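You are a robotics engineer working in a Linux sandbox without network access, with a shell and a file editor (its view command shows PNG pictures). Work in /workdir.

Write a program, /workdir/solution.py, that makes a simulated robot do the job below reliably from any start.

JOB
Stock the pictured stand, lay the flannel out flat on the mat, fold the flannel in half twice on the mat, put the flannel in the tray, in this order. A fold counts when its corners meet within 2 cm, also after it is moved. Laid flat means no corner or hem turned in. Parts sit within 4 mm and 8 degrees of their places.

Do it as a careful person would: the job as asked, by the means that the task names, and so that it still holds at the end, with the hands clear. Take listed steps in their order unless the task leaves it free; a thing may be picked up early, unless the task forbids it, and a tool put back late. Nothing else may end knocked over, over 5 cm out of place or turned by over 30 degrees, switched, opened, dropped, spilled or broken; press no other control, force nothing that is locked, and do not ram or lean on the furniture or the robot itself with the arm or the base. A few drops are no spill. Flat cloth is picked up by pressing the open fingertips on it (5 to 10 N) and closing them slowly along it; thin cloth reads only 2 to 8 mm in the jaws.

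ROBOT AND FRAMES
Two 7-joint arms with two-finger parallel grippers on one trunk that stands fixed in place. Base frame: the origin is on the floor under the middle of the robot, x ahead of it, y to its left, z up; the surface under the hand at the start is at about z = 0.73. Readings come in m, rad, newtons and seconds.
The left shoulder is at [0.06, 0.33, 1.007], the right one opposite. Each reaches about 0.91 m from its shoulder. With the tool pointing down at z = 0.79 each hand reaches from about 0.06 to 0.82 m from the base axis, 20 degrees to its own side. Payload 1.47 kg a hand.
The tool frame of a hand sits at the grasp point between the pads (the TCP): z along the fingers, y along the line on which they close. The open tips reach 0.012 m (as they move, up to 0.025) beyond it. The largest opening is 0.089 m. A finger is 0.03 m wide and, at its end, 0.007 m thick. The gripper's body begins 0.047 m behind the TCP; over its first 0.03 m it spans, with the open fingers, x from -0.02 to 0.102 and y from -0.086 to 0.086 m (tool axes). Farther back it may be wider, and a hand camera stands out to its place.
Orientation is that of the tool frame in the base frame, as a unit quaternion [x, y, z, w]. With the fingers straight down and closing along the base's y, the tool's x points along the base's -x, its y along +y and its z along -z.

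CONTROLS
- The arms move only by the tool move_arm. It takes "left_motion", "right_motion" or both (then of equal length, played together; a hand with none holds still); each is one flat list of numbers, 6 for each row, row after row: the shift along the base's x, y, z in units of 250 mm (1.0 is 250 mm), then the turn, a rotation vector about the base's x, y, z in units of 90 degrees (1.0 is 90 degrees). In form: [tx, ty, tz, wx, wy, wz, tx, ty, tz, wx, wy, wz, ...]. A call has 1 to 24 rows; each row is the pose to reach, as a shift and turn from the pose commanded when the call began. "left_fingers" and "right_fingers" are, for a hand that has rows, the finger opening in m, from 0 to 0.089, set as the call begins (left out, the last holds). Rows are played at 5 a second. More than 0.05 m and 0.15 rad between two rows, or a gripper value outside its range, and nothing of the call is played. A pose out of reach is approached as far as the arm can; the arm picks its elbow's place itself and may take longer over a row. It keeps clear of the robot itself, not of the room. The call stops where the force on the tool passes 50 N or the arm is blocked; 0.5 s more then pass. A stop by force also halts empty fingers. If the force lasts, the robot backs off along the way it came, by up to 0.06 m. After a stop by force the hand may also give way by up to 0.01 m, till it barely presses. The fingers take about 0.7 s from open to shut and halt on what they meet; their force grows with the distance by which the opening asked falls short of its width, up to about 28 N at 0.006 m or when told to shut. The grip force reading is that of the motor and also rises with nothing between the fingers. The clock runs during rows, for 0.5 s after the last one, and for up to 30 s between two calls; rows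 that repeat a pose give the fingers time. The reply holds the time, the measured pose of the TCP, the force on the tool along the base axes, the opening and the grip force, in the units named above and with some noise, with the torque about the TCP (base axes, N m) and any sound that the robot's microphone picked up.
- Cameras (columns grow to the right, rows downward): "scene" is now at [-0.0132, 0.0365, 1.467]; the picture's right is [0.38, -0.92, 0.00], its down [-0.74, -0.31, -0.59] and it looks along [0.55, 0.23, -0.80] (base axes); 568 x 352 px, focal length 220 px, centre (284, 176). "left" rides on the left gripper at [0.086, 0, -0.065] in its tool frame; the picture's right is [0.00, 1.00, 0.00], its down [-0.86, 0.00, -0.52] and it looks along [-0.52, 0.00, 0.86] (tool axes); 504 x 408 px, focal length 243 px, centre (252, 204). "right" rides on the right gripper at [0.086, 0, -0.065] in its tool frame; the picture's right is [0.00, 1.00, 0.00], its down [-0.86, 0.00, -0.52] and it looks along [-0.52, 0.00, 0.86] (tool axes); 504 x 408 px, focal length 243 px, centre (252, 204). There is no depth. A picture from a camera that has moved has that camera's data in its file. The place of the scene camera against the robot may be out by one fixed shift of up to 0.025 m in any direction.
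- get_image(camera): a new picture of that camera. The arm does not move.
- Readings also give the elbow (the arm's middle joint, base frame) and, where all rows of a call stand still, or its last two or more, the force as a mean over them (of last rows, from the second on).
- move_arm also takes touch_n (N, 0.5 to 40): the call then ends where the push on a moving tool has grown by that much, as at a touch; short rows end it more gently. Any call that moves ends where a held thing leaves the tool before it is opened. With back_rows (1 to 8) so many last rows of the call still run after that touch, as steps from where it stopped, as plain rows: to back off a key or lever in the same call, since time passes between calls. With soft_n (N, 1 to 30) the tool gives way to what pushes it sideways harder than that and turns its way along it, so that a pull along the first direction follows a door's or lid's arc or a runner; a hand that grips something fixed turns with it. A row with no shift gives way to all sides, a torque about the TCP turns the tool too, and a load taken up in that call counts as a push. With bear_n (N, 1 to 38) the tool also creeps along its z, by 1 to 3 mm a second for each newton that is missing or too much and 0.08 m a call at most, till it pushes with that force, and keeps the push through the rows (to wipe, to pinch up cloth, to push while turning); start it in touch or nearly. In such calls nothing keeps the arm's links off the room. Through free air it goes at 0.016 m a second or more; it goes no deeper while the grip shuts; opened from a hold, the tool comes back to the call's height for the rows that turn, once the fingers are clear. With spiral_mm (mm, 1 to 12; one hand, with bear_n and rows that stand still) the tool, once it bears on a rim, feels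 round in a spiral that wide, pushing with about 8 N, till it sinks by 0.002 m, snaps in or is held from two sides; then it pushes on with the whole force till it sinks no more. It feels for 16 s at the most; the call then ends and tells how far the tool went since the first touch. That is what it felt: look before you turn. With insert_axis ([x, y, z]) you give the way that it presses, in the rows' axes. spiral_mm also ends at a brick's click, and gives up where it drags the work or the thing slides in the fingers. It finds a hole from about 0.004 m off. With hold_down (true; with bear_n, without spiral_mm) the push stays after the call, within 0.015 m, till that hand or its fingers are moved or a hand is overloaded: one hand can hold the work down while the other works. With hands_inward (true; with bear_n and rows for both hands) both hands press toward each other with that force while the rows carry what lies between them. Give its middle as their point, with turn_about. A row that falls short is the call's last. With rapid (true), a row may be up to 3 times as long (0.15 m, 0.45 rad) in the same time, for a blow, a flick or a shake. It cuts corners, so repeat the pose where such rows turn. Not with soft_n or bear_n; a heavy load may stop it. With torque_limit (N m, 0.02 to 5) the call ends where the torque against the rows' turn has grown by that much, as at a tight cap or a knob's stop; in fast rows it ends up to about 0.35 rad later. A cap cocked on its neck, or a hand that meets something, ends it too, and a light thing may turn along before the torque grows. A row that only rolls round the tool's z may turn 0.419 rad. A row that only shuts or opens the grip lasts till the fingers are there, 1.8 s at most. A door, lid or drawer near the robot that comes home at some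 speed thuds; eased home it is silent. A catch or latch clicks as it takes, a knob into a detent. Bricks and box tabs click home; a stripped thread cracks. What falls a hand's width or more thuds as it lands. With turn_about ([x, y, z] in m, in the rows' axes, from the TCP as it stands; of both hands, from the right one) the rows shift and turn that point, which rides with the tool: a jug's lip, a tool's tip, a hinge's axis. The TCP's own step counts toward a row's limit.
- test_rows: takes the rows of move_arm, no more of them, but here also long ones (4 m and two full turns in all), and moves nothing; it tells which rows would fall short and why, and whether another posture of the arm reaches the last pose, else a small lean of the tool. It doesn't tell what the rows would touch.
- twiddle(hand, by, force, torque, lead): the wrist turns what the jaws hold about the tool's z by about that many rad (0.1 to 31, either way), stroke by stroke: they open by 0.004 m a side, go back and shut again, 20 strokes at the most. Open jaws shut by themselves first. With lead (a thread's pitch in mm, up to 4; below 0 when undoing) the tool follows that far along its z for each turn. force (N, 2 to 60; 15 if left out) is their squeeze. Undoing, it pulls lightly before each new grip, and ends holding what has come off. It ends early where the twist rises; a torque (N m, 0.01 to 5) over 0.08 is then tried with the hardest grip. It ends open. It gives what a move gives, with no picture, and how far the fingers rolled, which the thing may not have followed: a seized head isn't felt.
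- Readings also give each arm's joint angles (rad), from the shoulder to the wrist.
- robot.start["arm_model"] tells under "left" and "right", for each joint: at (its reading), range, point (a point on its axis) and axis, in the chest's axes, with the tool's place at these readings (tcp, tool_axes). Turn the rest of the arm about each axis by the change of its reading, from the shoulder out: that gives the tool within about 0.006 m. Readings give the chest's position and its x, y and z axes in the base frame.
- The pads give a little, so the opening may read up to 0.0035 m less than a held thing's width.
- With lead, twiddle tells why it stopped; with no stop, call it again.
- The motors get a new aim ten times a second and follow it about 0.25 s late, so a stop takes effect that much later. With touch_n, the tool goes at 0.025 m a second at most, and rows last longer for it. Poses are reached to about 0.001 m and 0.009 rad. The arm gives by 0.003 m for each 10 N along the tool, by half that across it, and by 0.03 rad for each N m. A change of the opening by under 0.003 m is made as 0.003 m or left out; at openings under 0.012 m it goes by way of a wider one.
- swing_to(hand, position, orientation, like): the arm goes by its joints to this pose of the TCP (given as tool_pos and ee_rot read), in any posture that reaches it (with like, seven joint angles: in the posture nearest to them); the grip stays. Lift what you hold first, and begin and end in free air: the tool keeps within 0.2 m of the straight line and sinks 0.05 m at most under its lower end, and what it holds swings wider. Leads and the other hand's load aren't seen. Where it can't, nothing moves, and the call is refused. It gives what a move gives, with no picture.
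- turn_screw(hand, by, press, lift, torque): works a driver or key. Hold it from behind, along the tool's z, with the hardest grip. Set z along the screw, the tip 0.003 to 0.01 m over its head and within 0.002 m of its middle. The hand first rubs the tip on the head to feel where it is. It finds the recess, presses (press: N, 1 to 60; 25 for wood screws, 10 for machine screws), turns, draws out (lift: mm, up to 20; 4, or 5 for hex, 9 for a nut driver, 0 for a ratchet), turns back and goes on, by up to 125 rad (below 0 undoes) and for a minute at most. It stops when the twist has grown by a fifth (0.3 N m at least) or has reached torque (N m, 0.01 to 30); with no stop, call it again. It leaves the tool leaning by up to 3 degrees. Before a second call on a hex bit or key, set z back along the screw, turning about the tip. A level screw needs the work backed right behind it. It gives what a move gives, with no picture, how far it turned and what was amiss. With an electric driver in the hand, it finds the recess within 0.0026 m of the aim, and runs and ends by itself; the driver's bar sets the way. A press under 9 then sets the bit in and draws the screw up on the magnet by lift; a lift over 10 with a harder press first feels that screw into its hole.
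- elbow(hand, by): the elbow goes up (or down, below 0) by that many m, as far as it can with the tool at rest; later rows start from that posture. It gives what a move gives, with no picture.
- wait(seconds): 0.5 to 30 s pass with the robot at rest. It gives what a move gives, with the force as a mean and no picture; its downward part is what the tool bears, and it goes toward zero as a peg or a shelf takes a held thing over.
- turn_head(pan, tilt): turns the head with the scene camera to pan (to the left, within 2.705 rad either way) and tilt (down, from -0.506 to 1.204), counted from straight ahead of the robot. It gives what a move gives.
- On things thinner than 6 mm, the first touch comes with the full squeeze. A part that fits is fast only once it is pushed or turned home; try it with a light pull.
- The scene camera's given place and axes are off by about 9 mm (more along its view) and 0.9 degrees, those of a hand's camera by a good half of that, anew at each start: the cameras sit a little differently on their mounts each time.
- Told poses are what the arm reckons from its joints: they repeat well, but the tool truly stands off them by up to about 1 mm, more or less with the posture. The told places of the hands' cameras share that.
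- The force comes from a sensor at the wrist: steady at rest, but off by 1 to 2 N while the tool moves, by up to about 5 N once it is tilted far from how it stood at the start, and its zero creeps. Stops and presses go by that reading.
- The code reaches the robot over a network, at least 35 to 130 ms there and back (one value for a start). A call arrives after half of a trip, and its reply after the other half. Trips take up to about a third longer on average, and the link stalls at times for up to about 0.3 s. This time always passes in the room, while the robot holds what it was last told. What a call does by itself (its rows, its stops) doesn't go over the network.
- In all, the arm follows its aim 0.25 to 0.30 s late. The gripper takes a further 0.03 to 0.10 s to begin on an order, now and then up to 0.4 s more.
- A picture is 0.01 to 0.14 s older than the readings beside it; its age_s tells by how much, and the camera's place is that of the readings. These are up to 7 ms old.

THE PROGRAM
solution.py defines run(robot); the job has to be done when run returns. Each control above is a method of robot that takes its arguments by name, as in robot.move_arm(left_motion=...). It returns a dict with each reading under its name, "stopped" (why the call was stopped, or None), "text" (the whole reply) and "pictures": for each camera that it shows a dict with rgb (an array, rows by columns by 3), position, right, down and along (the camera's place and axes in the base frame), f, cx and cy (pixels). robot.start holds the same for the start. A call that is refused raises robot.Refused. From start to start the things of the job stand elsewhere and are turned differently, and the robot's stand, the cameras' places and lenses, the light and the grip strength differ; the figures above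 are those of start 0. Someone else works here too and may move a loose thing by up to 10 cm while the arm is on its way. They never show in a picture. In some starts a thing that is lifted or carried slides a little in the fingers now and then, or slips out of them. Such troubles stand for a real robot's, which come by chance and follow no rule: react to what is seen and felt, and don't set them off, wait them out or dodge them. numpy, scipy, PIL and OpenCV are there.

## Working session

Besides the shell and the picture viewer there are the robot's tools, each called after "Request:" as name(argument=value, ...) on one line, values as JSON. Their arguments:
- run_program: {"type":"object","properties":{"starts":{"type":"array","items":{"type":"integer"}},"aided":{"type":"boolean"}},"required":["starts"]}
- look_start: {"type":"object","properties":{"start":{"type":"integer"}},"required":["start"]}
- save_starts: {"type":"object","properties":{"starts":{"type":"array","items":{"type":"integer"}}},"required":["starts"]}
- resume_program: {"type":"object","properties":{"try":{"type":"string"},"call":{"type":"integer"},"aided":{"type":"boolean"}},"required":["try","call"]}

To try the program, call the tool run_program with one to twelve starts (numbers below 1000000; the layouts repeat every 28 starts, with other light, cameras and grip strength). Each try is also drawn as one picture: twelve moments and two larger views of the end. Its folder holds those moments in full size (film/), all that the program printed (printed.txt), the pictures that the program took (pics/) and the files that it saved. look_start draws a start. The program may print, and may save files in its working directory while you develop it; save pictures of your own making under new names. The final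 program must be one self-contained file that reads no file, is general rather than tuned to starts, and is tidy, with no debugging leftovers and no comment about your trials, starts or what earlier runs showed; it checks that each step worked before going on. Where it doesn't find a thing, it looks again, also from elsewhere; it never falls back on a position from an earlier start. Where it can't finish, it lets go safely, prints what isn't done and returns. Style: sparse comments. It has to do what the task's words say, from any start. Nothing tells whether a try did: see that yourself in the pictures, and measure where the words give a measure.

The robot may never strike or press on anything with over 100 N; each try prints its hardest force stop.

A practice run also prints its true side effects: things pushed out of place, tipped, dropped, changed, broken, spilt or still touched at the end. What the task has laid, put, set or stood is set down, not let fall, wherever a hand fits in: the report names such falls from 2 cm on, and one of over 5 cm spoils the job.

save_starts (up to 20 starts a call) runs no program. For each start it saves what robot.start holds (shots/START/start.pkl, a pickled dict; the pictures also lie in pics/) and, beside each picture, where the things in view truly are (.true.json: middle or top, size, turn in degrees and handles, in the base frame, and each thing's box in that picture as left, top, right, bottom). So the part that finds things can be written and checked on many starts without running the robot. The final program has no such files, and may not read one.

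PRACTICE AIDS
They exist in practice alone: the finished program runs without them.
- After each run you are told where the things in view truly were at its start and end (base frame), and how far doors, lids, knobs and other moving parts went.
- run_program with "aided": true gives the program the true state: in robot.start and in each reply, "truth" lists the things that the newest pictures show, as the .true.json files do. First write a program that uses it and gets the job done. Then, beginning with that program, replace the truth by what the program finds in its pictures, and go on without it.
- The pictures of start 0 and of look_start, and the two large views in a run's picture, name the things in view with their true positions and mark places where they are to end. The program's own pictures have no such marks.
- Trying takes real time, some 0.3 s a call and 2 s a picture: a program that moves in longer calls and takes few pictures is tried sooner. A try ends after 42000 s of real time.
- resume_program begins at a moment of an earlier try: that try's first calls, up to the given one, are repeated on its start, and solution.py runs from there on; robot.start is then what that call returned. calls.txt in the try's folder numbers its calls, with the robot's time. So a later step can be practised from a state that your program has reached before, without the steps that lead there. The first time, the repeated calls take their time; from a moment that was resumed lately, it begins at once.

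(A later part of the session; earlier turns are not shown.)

```bash
cd /workdir && wc -l src/*.py && cat src/50_cloth.py
```

```text
   277 src/10_core.py
   127 src/20_view.py
   327 src/25_shape.py
   112 src/28_bench.py
   410 src/30_stand.py
    97 src/40_outline.py
   120 src/45_room.py
   462 src/50_cloth.py
  1932 total

# ---------------------------------------------------------------- handling the flannel

# For one, two and four layers: how far in from the edge the inner finger lands, the opening,
# the tilt that sets both fingertips down, and how high the cloth lies.
Bite = namedtuple("Bite", "depth gap tilt top")
SINGLE, DOUBLE, PACKET = Bite(0.034, 0.044, 0.02, 0.002), Bite(0.04, 0.05, 0.05, 0.006), Bite(0.036, 0.048, 0.08, 0.009)
Stop = namedtuple("Stop", "place height yaw")
OVERLAP = 0.012
PRESS = 6
LEANS = sorted(grid(np.linspace(-0.7, 0.7, 15), np.linspace(-0.4, 0.4, 9)), key=lambda lean: lean ** 2 @ [1, 3])


class Pinch(namedtuple("Pinch", "hand corner offset yaw inward drift bite cost")):
    """A pinch beside a corner. The hand drifts inward as it closes, so that the outer finger sweeps the hem up."""

    @staticmethod
    def across(hand, corner, along, inward, bite, flip, overlap=OVERLAP):
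        offset = inward * (bite.depth - bite.gap / 2) + along * overlap
        yaw = wrap(angle_of(along) + flip, azimuth(hand, corner + offset) - PI)
        return Pinch(hand, corner, offset, yaw, inward, inward * (bite.gap / 2 - 0.006), bite, 0.3 * (flip != 0) + 25 * (overlap - OVERLAP))

    @property
    def held(self):
        return self.corner + self.offset + self.drift

    def pose(self, z, tilt=None):
        return Pose.by_point(vec(self.corner + self.offset, z), self.yaw, self.inward * (self.bite.tilt if tilt is None else tilt))


class Hands:
    """Pinches, carries and lets go of cloth."""

    def __init__(self, bench):
        self.bench, self.rig = bench, bench.rig
        self.holding, self.missed, self.skip = {}, [], []

    # ---- planning

    def lack(self, hand, pose, gap):
        """By how much reach and room fall short at a pose, in m."""
        elbow_room = norm((pose.point([0, 0, -0.25]) - SHOULDER[hand])[:2]) - 0.21
        slacks = [reach_slack(hand, pose) - 0.012, elbow_room, 0.05 * (wrist_slack(hand, pose) - 0.15),
                  self.bench.hand_room(pose, gap, 0, skip=self.skip, floor=TABLE - 0.005)]
        return -sum(min(0, slack) for slack in slacks)

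    def strain(self, pinch):
        """How awkward a pinch is; one like a pinch that has missed counts as more so."""
        lack = self.lack(pinch.hand, pinch.pose(self.bench.support(pinch.held) + 0.005), pinch.bite.gap)
        misses = sum(norm(pinch.held - other.held) < 0.03 and abs(wrap(pinch.yaw - other.yaw, 0, PI)) < 0.3 for other in self.missed)
        return pinch.cost + 0.6 * misses + (np.inf if lack > 0.008 else 100 * lack)

    def posture(self, hand, stop, way):
        """The most upright pose for a stop, leaning along the way rather than aside, with its cost."""
        best = (np.inf, None)
        for ahead, aside in LEANS:
            cost = ahead ** 2 + 3 * aside ** 2
            if cost > best[0]:
                break
            height = TABLE + stop.height + 0.017 * (abs(ahead) + abs(aside))
            pose = Pose.by_point(vec(stop.place, height), stop.yaw, ahead * way + aside * left_of(way))
            best = min(best, (cost + 200 * self.lack(hand, pose, 0.028), pose), key=lambda option: option[0])
        crossed = max(0, -stop.place[1] * np.sign(SHOULDER[hand][1]) - 0.27)
        return best[0] + 8 * crossed, best[1]

    def routes(self, stops, way):
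        """The hands' poses for their stops, and how awkward they are at the worst."""
        postures = {hand: [self.posture(hand, stop, way) for stop in stops[hand]] for hand in stops}
        routes = {hand: [pose for _, pose in postures[hand]] for hand in stops}
        crowding = max(max(0, 0.012 - apart(a, b)) for a, b in zip(*routes.values())) if len(routes) > 1 else 0
        return routes, sum(max(cost for cost, _ in postures[hand]) for hand in stops) + 1000 * crowding

    def best_pair(self, options, stops_of, way, limit=6.0):
        """The easiest pair of pinches, of each hand's options, with which the stops can be reached; with its cost."""
        rated = [[(self.strain(pinch), pinch) for pinch in options[hand]] for hand in HANDS]
        best = (limit, None)
        for (first, left), (second, right) in sorted(itertools.product(*rated), key=lambda pair: pair[0][0] + pair[1][0])[:12]:
            if first + second >= best[0]:
                break
            pair = {"left": left, "right": right}
            best = min(best, (first + second + self.routes(stops_of(pair), way)[1], pair), key=lambda option: option[0])
        return best

    # ---- handling

    def holds(self):
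        """Whether each hand that had cloth still has it."""
        kept = {hand: pinch for hand, pinch in self.holding.items() if self.rig.gap(hand) > 0.0007}
        whole, self.holding = len(kept) == len(self.holding), kept
        return whole

    def tips(self, hand):
        return self.rig.pose(hand).point([0, 0, tip_reach(0)])

    def press(self, pinch, floor, bare):
        """Presses the fingertips down. If the outer one is over bare ground, the hand tilts till that one touches too."""
        rig, hand, gap, tilt = self.rig, pinch.hand, pinch.bite.gap, pinch.bite.tilt
        rig.go(hand, pinch.pose(floor + pinch.bite.top + 0.004), step=0.012, rest=2)
        for _ in range(4):
            rig.stay(hand, 5, bear_n=PRESS)
            hover = rig.pose(hand).point(grid([0], (-gap / 2 - 0.003, gap / 2 + 0.003), [tip_reach(gap)]))[:, 2].min() - floor
            print("  press", hand, round(hover * 1000, 1), round(tilt, 2), rig.force(hand)[2], bare)
            if rig.force(hand)[2] > 2.5:
                if hover < 0.0008 or not bare or tilt > 0.3:
                    return
                tilt += min(0.15, (hover + 0.0005) / (gap + 0.006))
                rig.go(hand, pinch.pose(self.tips(hand)[2], tilt), rest=1)

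    def take(self, pinch):
        """Goes over a corner, looks at it once more and pinches it. Returns whether the hand holds it."""
        rig, hand, gap, floor = self.rig, pinch.hand, pinch.bite.gap, self.bench.support(pinch.held)
        if not self.bench.travel(hand, pinch.pose(floor + 0.06), fingers=gap):
            self.missed.append(pinch)
            return False
        near = Outline(rig.look(hand), pinch.corner, 0.2, floor - TABLE + pinch.bite.top)
        corner = near.tip_near(pinch.corner, pinch.held - pinch.corner, 0.03)
        print("near", hand, None if corner is None else (corner - pinch.corner) * 1000, corner_truth(pinch.corner if corner is None else corner))
        if corner is not None and self.strain(pinch._replace(corner=corner)) < np.inf:
            pinch = pinch._replace(corner=corner)
        elif corner is not None or not near.covers(pinch.corner + pinch.offset):
            return False
        self.press(pinch, floor, pinch.drift.any() and not near.covers(pinch.corner + pinch.offset - pinch.inward * gap / 2))
        for opening in np.linspace(gap, 0.012, 5)[1:]:
            rig.go(hand, rig.aim[hand].moved(vec(pinch.drift / 4, 0)), fingers=opening, bear_n=PRESS)
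        rig.stay(hand, 2, fingers=0)
        rig.go(hand, Pose.by_point(self.tips(hand) + 0.01 * UP, pinch.yaw), step=0.005, rest=1)
        self.holding[hand] = pinch
        print("pinch", hand, rig.gap(hand))
        self.holds()
        if hand not in self.holding:
            self.missed.append(pinch)
            rig.go(hand, pinch.pose(floor + 0.06), fingers=gap, step=0.02)
        return hand in self.holding

    def take_both(self, pair):
        self.bench.park("left")
        return all(self.take(pair[hand]) or self.take(pair[hand]) for hand in ("right", "left")) and len(self.holding) == 2

    def carry(self, stops, way, step, rest=0, **options):
        """Takes the held cloth through stops. Returns whether all went well."""
        done = self.rig.move(self.routes(stops, way)[0], step=step, rest=rest, **options)
        if not done and self.rig.bumped():
            self.bench.bumps += 1
        return self.holds() and (done or "touch_n" in options)

    def release(self, way, height, sweep, gap=0.028):
        """Opens the hands and draws them out over the hem, so that the rear fingers stroke it flat."""
        rig, hands = self.rig, sorted(self.holding)
        ends = {hand: self.tips(hand)[:2] for hand in hands}
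        yaws = {hand: rig.aim[hand].yaw for hand in hands}
        rig.stay(hands, 3, fingers=gap)
        self.holding = {}
        for stops, step in ((((0.005, 0.002), (sweep, 0)), 0.006), (((sweep, 0.05),), 0.02)):
            self.carry({hand: [Stop(ends[hand] + way * ahead, height + up, yaws[hand]) for ahead, up in stops] for hand in hands}, way, step, rest=1)

    def put_back(self):
        """Takes whatever cloth the hands still hold back to where they pinched it, and lets go."""
        self.holds()
        for hand in set(HANDS) - set(self.holding):
            if self.holding and self.tips(hand)[2] < TABLE + 0.4:
                self.rig.go(hand, self.rig.aim[hand].moved(0.03 * UP), fingers=0.03)
                self.bench.park(hand)
        if self.holding:
            pinches = dict(self.holding)
            way = -unit(sum(pinch.inward for pinch in pinches.values()))
            stops = {hand: [Stop(pinch.held - 0.03 * way * (norm(self.tips(hand)[:2] - pinch.held) > 0.03), min(0.07, self.tips(hand)[2] - TABLE), pinch.yaw),
                            Stop(pinch.held, self.bench.support(pinch.held) - TABLE + pinch.bite.top + 0.008, pinch.yaw)] for hand, pinch in pinches.items()}
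            self.carry(stops, way, 0.025, rest=1)
            self.holding = pinches
            self.release(way, max(self.tips(hand)[2] for hand in pinches) - TABLE - 0.002, 0.04)


def abreast(middle, facing, span):
    """The places of the two hands side by side."""
    return {hand: middle + side * span / 2 * left_of(heading(facing)) for hand, side in zip(HANDS, (1, -1))}


class Folder(Hands):
    """Spreads the flannel, folds it twice and lays it in the tray."""
    HANG = 0.335

    def __init__(self, bench):
        super().__init__(bench)
        self.place, self.tried = bench[MAT].p[:2], []

    def look(self, bite=SINGLE):
        """The whole outline from above; where it is cut off or missing, the hand looks again from elsewhere."""
        bench, place = self.bench, self.place
        hand = "left" if place[1] > 0.03 else "right"
        bench.park(other_hand(hand))
        height = {SINGLE: 0.42, DOUBLE: 0.36, PACKET: 0.28}[bite]
        for attempt, shift in enumerate([(0, 0), (0, 0), (0.05, -0.15), (-0.1, 0.15), (0.1, 0.1), (-0.1, -0.1)]):
            outline = Outline(bench.view_of(hand, place, height + 0.02 * attempt, -PI / 2, 0.12), place, 0.9, bite.top)
            if outline.whole and (norm(outline.middle - place) < 0.07 or attempt > 1):
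                self.place = outline.middle
                print("outline %.3f uneven %.1f" % (outline.area / SIDE ** 2, 1000 * outline.unevenness()), outline.size, cloth_truth())
                return outline
            place, height = outline.middle if outline.found else bench[MAT].p[:2] + shift, 0.42
        raise Trouble("the flannel was not found")

    # ---- laying it out flat

    def spot(self):
        """The middle and the yaw of the most open square of the mat."""
        bench, options = self.bench, []
        rim = np.array([vec(place, 0.008) for place in grid(*[np.linspace(-SIDE / 2, SIDE / 2, 13)] * 2) if np.abs(place).max() > 0.49 * SIDE])
        for x, y, yaw in grid(np.arange(-0.04, 0.011, 0.005), np.arange(-0.055, 0.056, 0.005), (-0.1, -0.05, 0, 0.05, 0.1)):
            points = turned(yaw).apply(rim) + bench[MAT].p + [x, y, 0]
            rooms = [bench[MAT].inset(points).min() + 0.006] + [bench[shape].distance(points).min() - need for shape, need in
                                                                 ((TRAY, 0.02), (BOARD, -0.003), (STAND, 0), (LEAFLET, 0.04))]
            strain = max(0, norm(points[:, :2] - SHOULDER["right"][:2]).min() - 0.42) + max(0, points[:, 0].max() - 0.57)
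            options.append((sum(np.exp(-np.array(rooms) / 0.012)) + 2 * strain + 0.5 * abs(yaw), bench[MAT].p[:2] + [x, y], yaw))
        return min(options, key=lambda option: option[0])[1:]

    @staticmethod
    def pinches(hand, tip, side):
        """Ways of pinching a tip: a flat one across the hem that leaves it on that side, a rolled one across its point."""
        rolled = 1 - rises(tip.angle, 0.9, 1.3)
        for twist, flip in grid((0, 0.4, -0.4, 0.8, 1.2), (0, PI)):
            slant = rolled * tip.angle / 2 + twist
            along = heading(angle_of(tip.ways[side]) + side * slant)
            flat = Pinch.across(hand, tip.p, along, side * left_of(along), SINGLE, flip)
            share = max(rolled, rises(twist, 0.2, 0.8))
            offset = (1 - share) * flat.offset + share * 0.022 * unit(tip.ways[1] + tip.ways[-1])
            yield flat._replace(offset=offset, drift=flat.drift * (share < 0.5), cost=0.1 * (flip != 0) + 1.2 * abs(twist))

    @staticmethod
    def laying_yaws(pair, facing):
        """The yaws in which the hands hold their corners square to the hem, once it lies across facing."""
        turn = wrap(facing + PI / 2 - angle_of(pair["left"].corner - pair["right"].corner))
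        return {hand: wrap(facing + PI / 2, pinch.yaw + turn, PI) for hand, pinch in pair.items()}

    def laying(self, pair, spot, span):
        """The stops that trail the hanging flannel onto the mat, from its far side toward the robot."""
        (middle, facing), far, near, length = spot, SIDE / 2, SINGLE.depth - SIDE / 2, SIDE - SINGLE.depth
        path = [(far - 0.07, self.HANG), (far + 0.05, self.HANG), (far + 0.045, length + 0.008), (far, length - 0.018), (far - 0.12, length - 0.135),
                (near + 0.08, 0.085), (near + 0.026, 0.04), (near + 0.004, 0.018), (near - 0.004, 0.008)]
        yaws = self.laying_yaws(pair, facing)
        return {hand: [Stop(abreast(middle + ahead * heading(facing), facing, span)[hand], up, yaws[hand]) for ahead, up in path] for hand in HANDS}

    def choose(self, outline, spot):
        """The best pinches at the two ends of a hem; a hem that has been tried already counts as worse."""
        def stops_of(pair):
            return {hand: stops[1::7] for hand, stops in self.laying(pair, spot, SIDE - 2 * OVERLAP).items()}

        hems = [(cost + 0.6 * sum(norm(a.p - c) + norm(b.p - d) < 0.09 for c, d in self.tried), a, b) for cost, a, b in outline.hems()]
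        hems.sort(key=lambda hem: hem[0])
        best = (hems[0][0] + 4 if hems else 0, None, None)
        for (cost, a, b), (first, second) in itertools.product(hems, (HANDS, HANDS[::-1])):
            turn = abs(wrap(spot[1] + PI / 2 - angle_of(a.p - b.p if first == "left" else b.p - a.p)))
            cost += 0.3 * turn
            if cost < best[0] and turn < 1.9:
                options = {first: list(self.pinches(first, a, 1)), second: list(self.pinches(second, b, -1))}
                strain, pair = self.best_pair(options, stops_of, heading(spot[1]), best[0] - cost)
                if pair:
                    best = (cost + strain, {hand: pair[hand] for hand in ((first, second) if a.angle < b.angle else (second, first))}, (a.p, b.p))
        print("choose %.2f" % best[0], best[1] and [(p.hand, p.corner, round(p.yaw, 2), p.drift.any(), corner_truth(p.corner)) for p in best[1].values()])
        self.tried += [best[2]] if best[1] else []
        return best[1]

    def take_hem(self, pair):
        """Pinches one tip, draws it aside if the other hand needs the room, and pinches the other."""
        first, second = pair.values()
        self.bench.park(second.hand)
        if not (self.take(first) or self.take(first)):
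            return False
        away = unit(first.corner - second.corner)
        for shift in np.arange(0, 0.13, 0.02):
            stop = Stop(self.holding[first.hand].held + away * shift, 0.012 + 0.02 * (shift > 0), first.yaw)
            pose = self.posture(first.hand, stop, away)[1]
            if min(apart(pose, second.pose(TABLE + up)) for up in (0, 0.06)) > 0.025:
                break
        if shift > 0 and not self.carry({first.hand: [stop]}, away, 0.02, rest=1):
            return False
        return (self.take(second) or self.take(second)) and len(self.holding) == 2

    def lifting(self, pair, spot, span):
        """The stops that lift the held hem from where the hands are and turn it across the spot."""
        tips = {hand: self.tips(hand)[:2] for hand in HANDS}
        across, middle = tips["left"] - tips["right"], (tips["left"] + tips["right"]) / 2
        top, stops = self.laying(pair, spot, span), {hand: [] for hand in HANDS}
        goal, turn = (top["left"][0].place + top["right"][0].place) / 2, wrap(spot[1] + PI / 2 - angle_of(across))
        for share, rise in ((0, 0.2), (0.15, 0.45), (0.4, 0.7), (0.7, 0.9), (1, 1)):
            places = abreast(middle + share * (goal - middle), spot[1] - (1 - share) * turn, span + (1 - rise) * (norm(across) - span))
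            for hand in HANDS:
                stops[hand].append(Stop(places[hand], self.HANG * rise, pair[hand].yaw + share * (top[hand][0].yaw - pair[hand].yaw)))
        return stops

    def lay(self, pair, spot):
        """Lifts the held hem, draws it taut and lays the flannel on the spot."""
        way, widest = heading(spot[1]), SIDE - 2 * OVERLAP + 0.008
        span = min(norm(self.tips("left") - self.tips("right")), widest - 0.015)
        while span < 0.25 and self.routes(self.lifting(pair, spot, span), way)[1] > 2:
            span += 0.02
        if not self.carry(self.lifting(pair, spot, span), way, 0.035, rest=2):
            return
        if not self.carry({hand: stops[:1] for hand, stops in self.laying(pair, spot, widest).items()}, way, 0.003, touch_n=4):
            return
        print("stretched", span, norm(self.tips("left") - self.tips("right")), self.rig.force("left"), self.rig.force("right"), self.rig.gap("left"), self.rig.gap("right"))
        laying = self.laying(pair, spot, norm(self.tips("left") - self.tips("right")) - 0.005)
        if not self.carry({hand: stops[:2] for hand, stops in laying.items()}, way, 0.025, rest=3):
            return
        debug_look(self, "hang")
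        if self.carry({hand: stops[2:] for hand, stops in laying.items()}, way, 0.022, rest=2):
            debug_look(self, "laid")
            self.release(-way, 0.006, SINGLE.depth + 0.016)

    def draw_in(self, outline, spot):
        """Drags the flannel by a tip toward the robot's side of the spot, where both hands reach it."""
        options = []
        for tip, hand, side in itertools.product(outline.tips, HANDS, (1, -1)):
            goal = max((spot[0] + [-0.13, y] for y in (-0.05, 0.05)), key=lambda place: norm(place - tip.p))
            way = unit(goal - tip.p)
            for pinch in self.pinches(hand, tip, side):
                stop = Stop(goal, 0.012, pinch.yaw)
                cost = tip.angle - way @ unit(tip.p - outline.middle) + self.strain(pinch) + 200 * self.lack(hand, Pose.by_point(vec(goal, TABLE + 0.012), pinch.yaw), 0.028)
                options.append((cost, pinch, stop, way))
        cost, pinch, stop, way = min(options, key=lambda option: option[0], default=(np.inf,) * 4)
        if cost > 20:
            raise Trouble("the flannel lies where no hand can pinch it")
        print("draw in", pinch.hand, pinch.corner, stop.place)
        self.bench.park(other_hand(pinch.hand))
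        stops = [Stop(pinch.held, 0.05, pinch.yaw), stop._replace(height=0.04), stop]
        if self.take(pinch) and self.carry({pinch.hand: stops}, way, 0.025, rest=1):
            self.release(way, 0.008, 0.03)

    def spread(self):
        """Lays the flannel out again and again till it lies flat on the mat. Returns its outline."""
        for attempt in range(PASSES):
            outline = self.look()
            if outline.unevenness() < 0.011 + 0.0007 * attempt and self.bench[MAT].inset(outline.corners).min() > -0.012:
                return outline
            spot = self.spot()
            print("spot", spot[0] - self.bench[MAT].p[:2], spot[1])
            pair = self.choose(outline, spot)
            if pair is None:
                self.draw_in(outline, spot)
            elif self.take_hem(pair):
                self.lay(pair, spot)
            self.put_back()
        raise Trouble("the flannel could not be laid flat")

    # ---- folding

    @staticmethod
    def folding(pair, targets, way, drag):
        """The stops of a fold: the hem is lifted, drags the cloth back by drag and is carried over to the targets."""
        stops = {}
        for hand, pinch in pair.items():
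            start, top, bite = pinch.held, 0.075 + 2.5 * pinch.bite.top, pinch.bite
            end = targets[hand] + (start - pinch.corner) - way * ((start - pinch.corner) @ way + bite.depth - 0.004)
            path = [(start + 0.005 * way, 0.025), (start - 0.15 * drag * way, 0.05), (start - 0.86 * drag * way, 0.06 if drag else 0.05),
                    (start + (0.07 - drag) * way, top), (end - 0.08 * way, top),
                    (end - 0.03 * way, 0.045), (end - 0.008 * way, 0.022), (end, bite.top + 0.007), (end + (bite.depth + 0.016) * way, bite.top + 0.006)]
            stops[hand] = [Stop(place, height, pinch.yaw) for place, height in (path if drag else path[:1] + path[3:])]
        return stops

    def fold(self, corners, targets, bite, drags):
        """Carries two corners over onto two others. Returns whether it got that far."""
        way = unit(sum(targets[hand] - corners[hand] for hand in HANDS))
        along = {hand: unit(corners[other_hand(hand)] - corners[hand]) for hand in HANDS}
        options = {hand: [Pinch.across(hand, corners[hand], along[hand], left_of(along[hand]) * np.sign(left_of(along[hand]) @ way), bite, flip, overlap)
                          for flip, overlap in grid((0, PI), (OVERLAP, 0.025, 0.04))] for hand in HANDS}
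        best = (np.inf, None, 0)
        for drag in drags:
            ends = {hand: targets[hand] - drag * way for hand in HANDS}
            cost, pair = self.best_pair(options, lambda pair: self.folding(pair, ends, way, drag), way, best[0] - 2 * drag)
            best = (cost + 2 * drag, pair, drag) if pair else best
        _, pair, drag = best
        print("fold plan", best[0], drag, pair and [(p.corner, round(p.yaw, 2), p.cost) for p in pair.values()])
        if pair is None or not self.take_both(pair):
            return False
        pair, ends = dict(self.holding), {hand: targets[hand] - drag * way for hand in HANDS}
        if not self.carry({hand: stops[:-4] for hand, stops in self.folding(pair, ends, way, drag).items()}, way, 0.025, rest=2):
            return False
        seen = {hand: Outline(self.rig.look(hand), ends[hand], 0.2, bite.top).tip_near(ends[hand], along[hand] - way, 0.05) for hand in HANDS}
        shifts = {hand: seen[hand] - ends[hand] for hand in HANDS if seen[hand] is not None} or {"left": np.zeros(2)}
        print("targets", shifts, [corner_truth(p) for p in seen.values() if p is not None])
        ends = {hand: ends[hand] + shifts.get(hand, np.mean(list(shifts.values()), 0)) for hand in HANDS}
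        excess = ((pair["right"].corner - pair["left"].corner) - (ends["right"] - ends["left"])) @ along["left"]
        ends = {hand: ends[hand] - along[hand] * excess / 2 for hand in HANDS}
        if not self.carry({hand: stops[-4:-1] for hand, stops in self.folding(pair, ends, way, drag).items()}, way, 0.015, rest=2):
            return False
        debug_look(self, "over")
        self.release(way, bite.top + 0.006, bite.depth + 0.016)
        self.place = (ends["left"] + ends["right"]) / 2 - way * SIDE / 4
        return True

    def drags(self, ends, way):
        """By how much the cloth may be dragged back before a fold, so that it ends on the free part of the mat."""
        def room(drag):
            points = np.array([vec(place - way * (drag + SIDE / 2), TABLE + 0.01) for place in np.linspace(*ends, 9)])
            return min(self.bench[MAT].inset(points).min(), self.bench[TRAY].distance(points).min() - 0.005)

        return [drag for drag in (0, 0.04, 0.07, 0.1, 0.13, 0.15, 0.17) if drag == 0 or room(drag) > 0.005]

    def first_fold(self, outline):
        near_left, near_right, far_right, far_left = outline.corners
        drags = self.drags((near_left, far_left), unit(near_left - near_right))
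        return self.fold({"left": far_right, "right": near_right}, {"left": far_left, "right": near_left}, SINGLE, drags)

    def second_fold(self, outline):
        near_left, near_right, far_right, far_left = outline.box
        drags = self.drags((far_left, far_right), unit(far_left - near_left))
        return self.fold({"left": near_left, "right": near_right}, {"left": far_left, "right": far_right}, DOUBLE, drags)

    # ---- into the tray

    def stowing(self, pair, tray):
        """The stops that lift the packet by its crease, carry it over and trail it into the tray."""
        across, middle = pair["left"].held - pair["right"].held, (pair["left"].held + pair["right"].held) / 2
        facing, goal, length = angle_of(across) - PI / 2, tray_heading(tray), SIDE / 2 - PACKET.depth
        lift = [(0.005, 0.03), (0.03, 0.08), (0.075, 0.14), (0.085, 0.195)]
        lay = [(0.08, 0.195), (0.083, length + 0.014), (0.066, length - 0.004), (0.025, 0.004 + 0.68 * length),
               (-0.025, 0.004 + 0.33 * length), (0.083 - length, 0.026), (0.079 - length, 0.016)]
        path = [(middle + ahead * heading(facing), up, facing) for ahead, up in lift] + [(tray.p[:2] + ahead * heading(goal), up, goal) for ahead, up in lay]
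        return {hand: [Stop(abreast(place, turn, norm(across))[hand], up, pair[hand].yaw + turn - facing) for place, up, turn in path] for hand in HANDS}

    def stow(self, outline):
        near_left, near_right, _, far_left = outline.box
        tray, way, along = Clearer(self.bench).find_tray(), unit(far_left - near_left), unit(near_right - near_left)
        self.skip = [TRAY]
        options = {"left": [Pinch.across("left", near_left, along, way, PACKET, 0)], "right": [Pinch.across("right", near_right, -along, way, PACKET, 0)]}
        cost, pair = self.best_pair(options, lambda pair: self.stowing(pair, tray), way, 50)
        print("stow plan", cost, tray_heading(tray))
        if pair is None or not self.take_both(pair):
            return False
        pair, way = dict(self.holding), heading(tray_heading(tray))
        if not self.carry({hand: stops[:5] for hand, stops in self.stowing(pair, tray).items()}, way, 0.022, rest=2):
            return False
        seen = find_level(TRAY, [self.rig.look(hand) for hand in HANDS], tray.p, np.arange(0, PI / 2, 0.04))
        print("tray from above", seen.score, against_truth(seen), cloth_truth())
        if seen.score > 0.3 and norm(seen.p - tray.p) < 0.13:
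            tray = self.bench.note(seen)
            way = heading(tray_heading(tray))
        if not self.carry({hand: stops[4:] for hand, stops in self.stowing(pair, tray).items()}, way, 0.015, rest=2):
            return False
        debug_look(self, "in")
        self.release(-way, 0.017, 0.034, 0.022)
        self.place = tray.p[:2]
        return True

    def run(self):
        self.bench.lowest = TABLE + 0.13
        Clearer(self.bench).run()
        outline = self.spread()
        self.bench.lowest = TABLE
        self.first_fold(outline)
        self.put_back()
        outline = self.look(DOUBLE)
        if not outline.is_rectangle(SIDE / 2, SIDE):
            raise Trouble("first fold")
        self.second_fold(outline)
        self.put_back()
        outline = self.look(PACKET)
        if not outline.is_rectangle(SIDE / 2, SIDE / 2):
            raise Trouble("second fold")
        self.stow(outline)
        self.put_back()
        self.look(PACKET)

PASSES = 5
```

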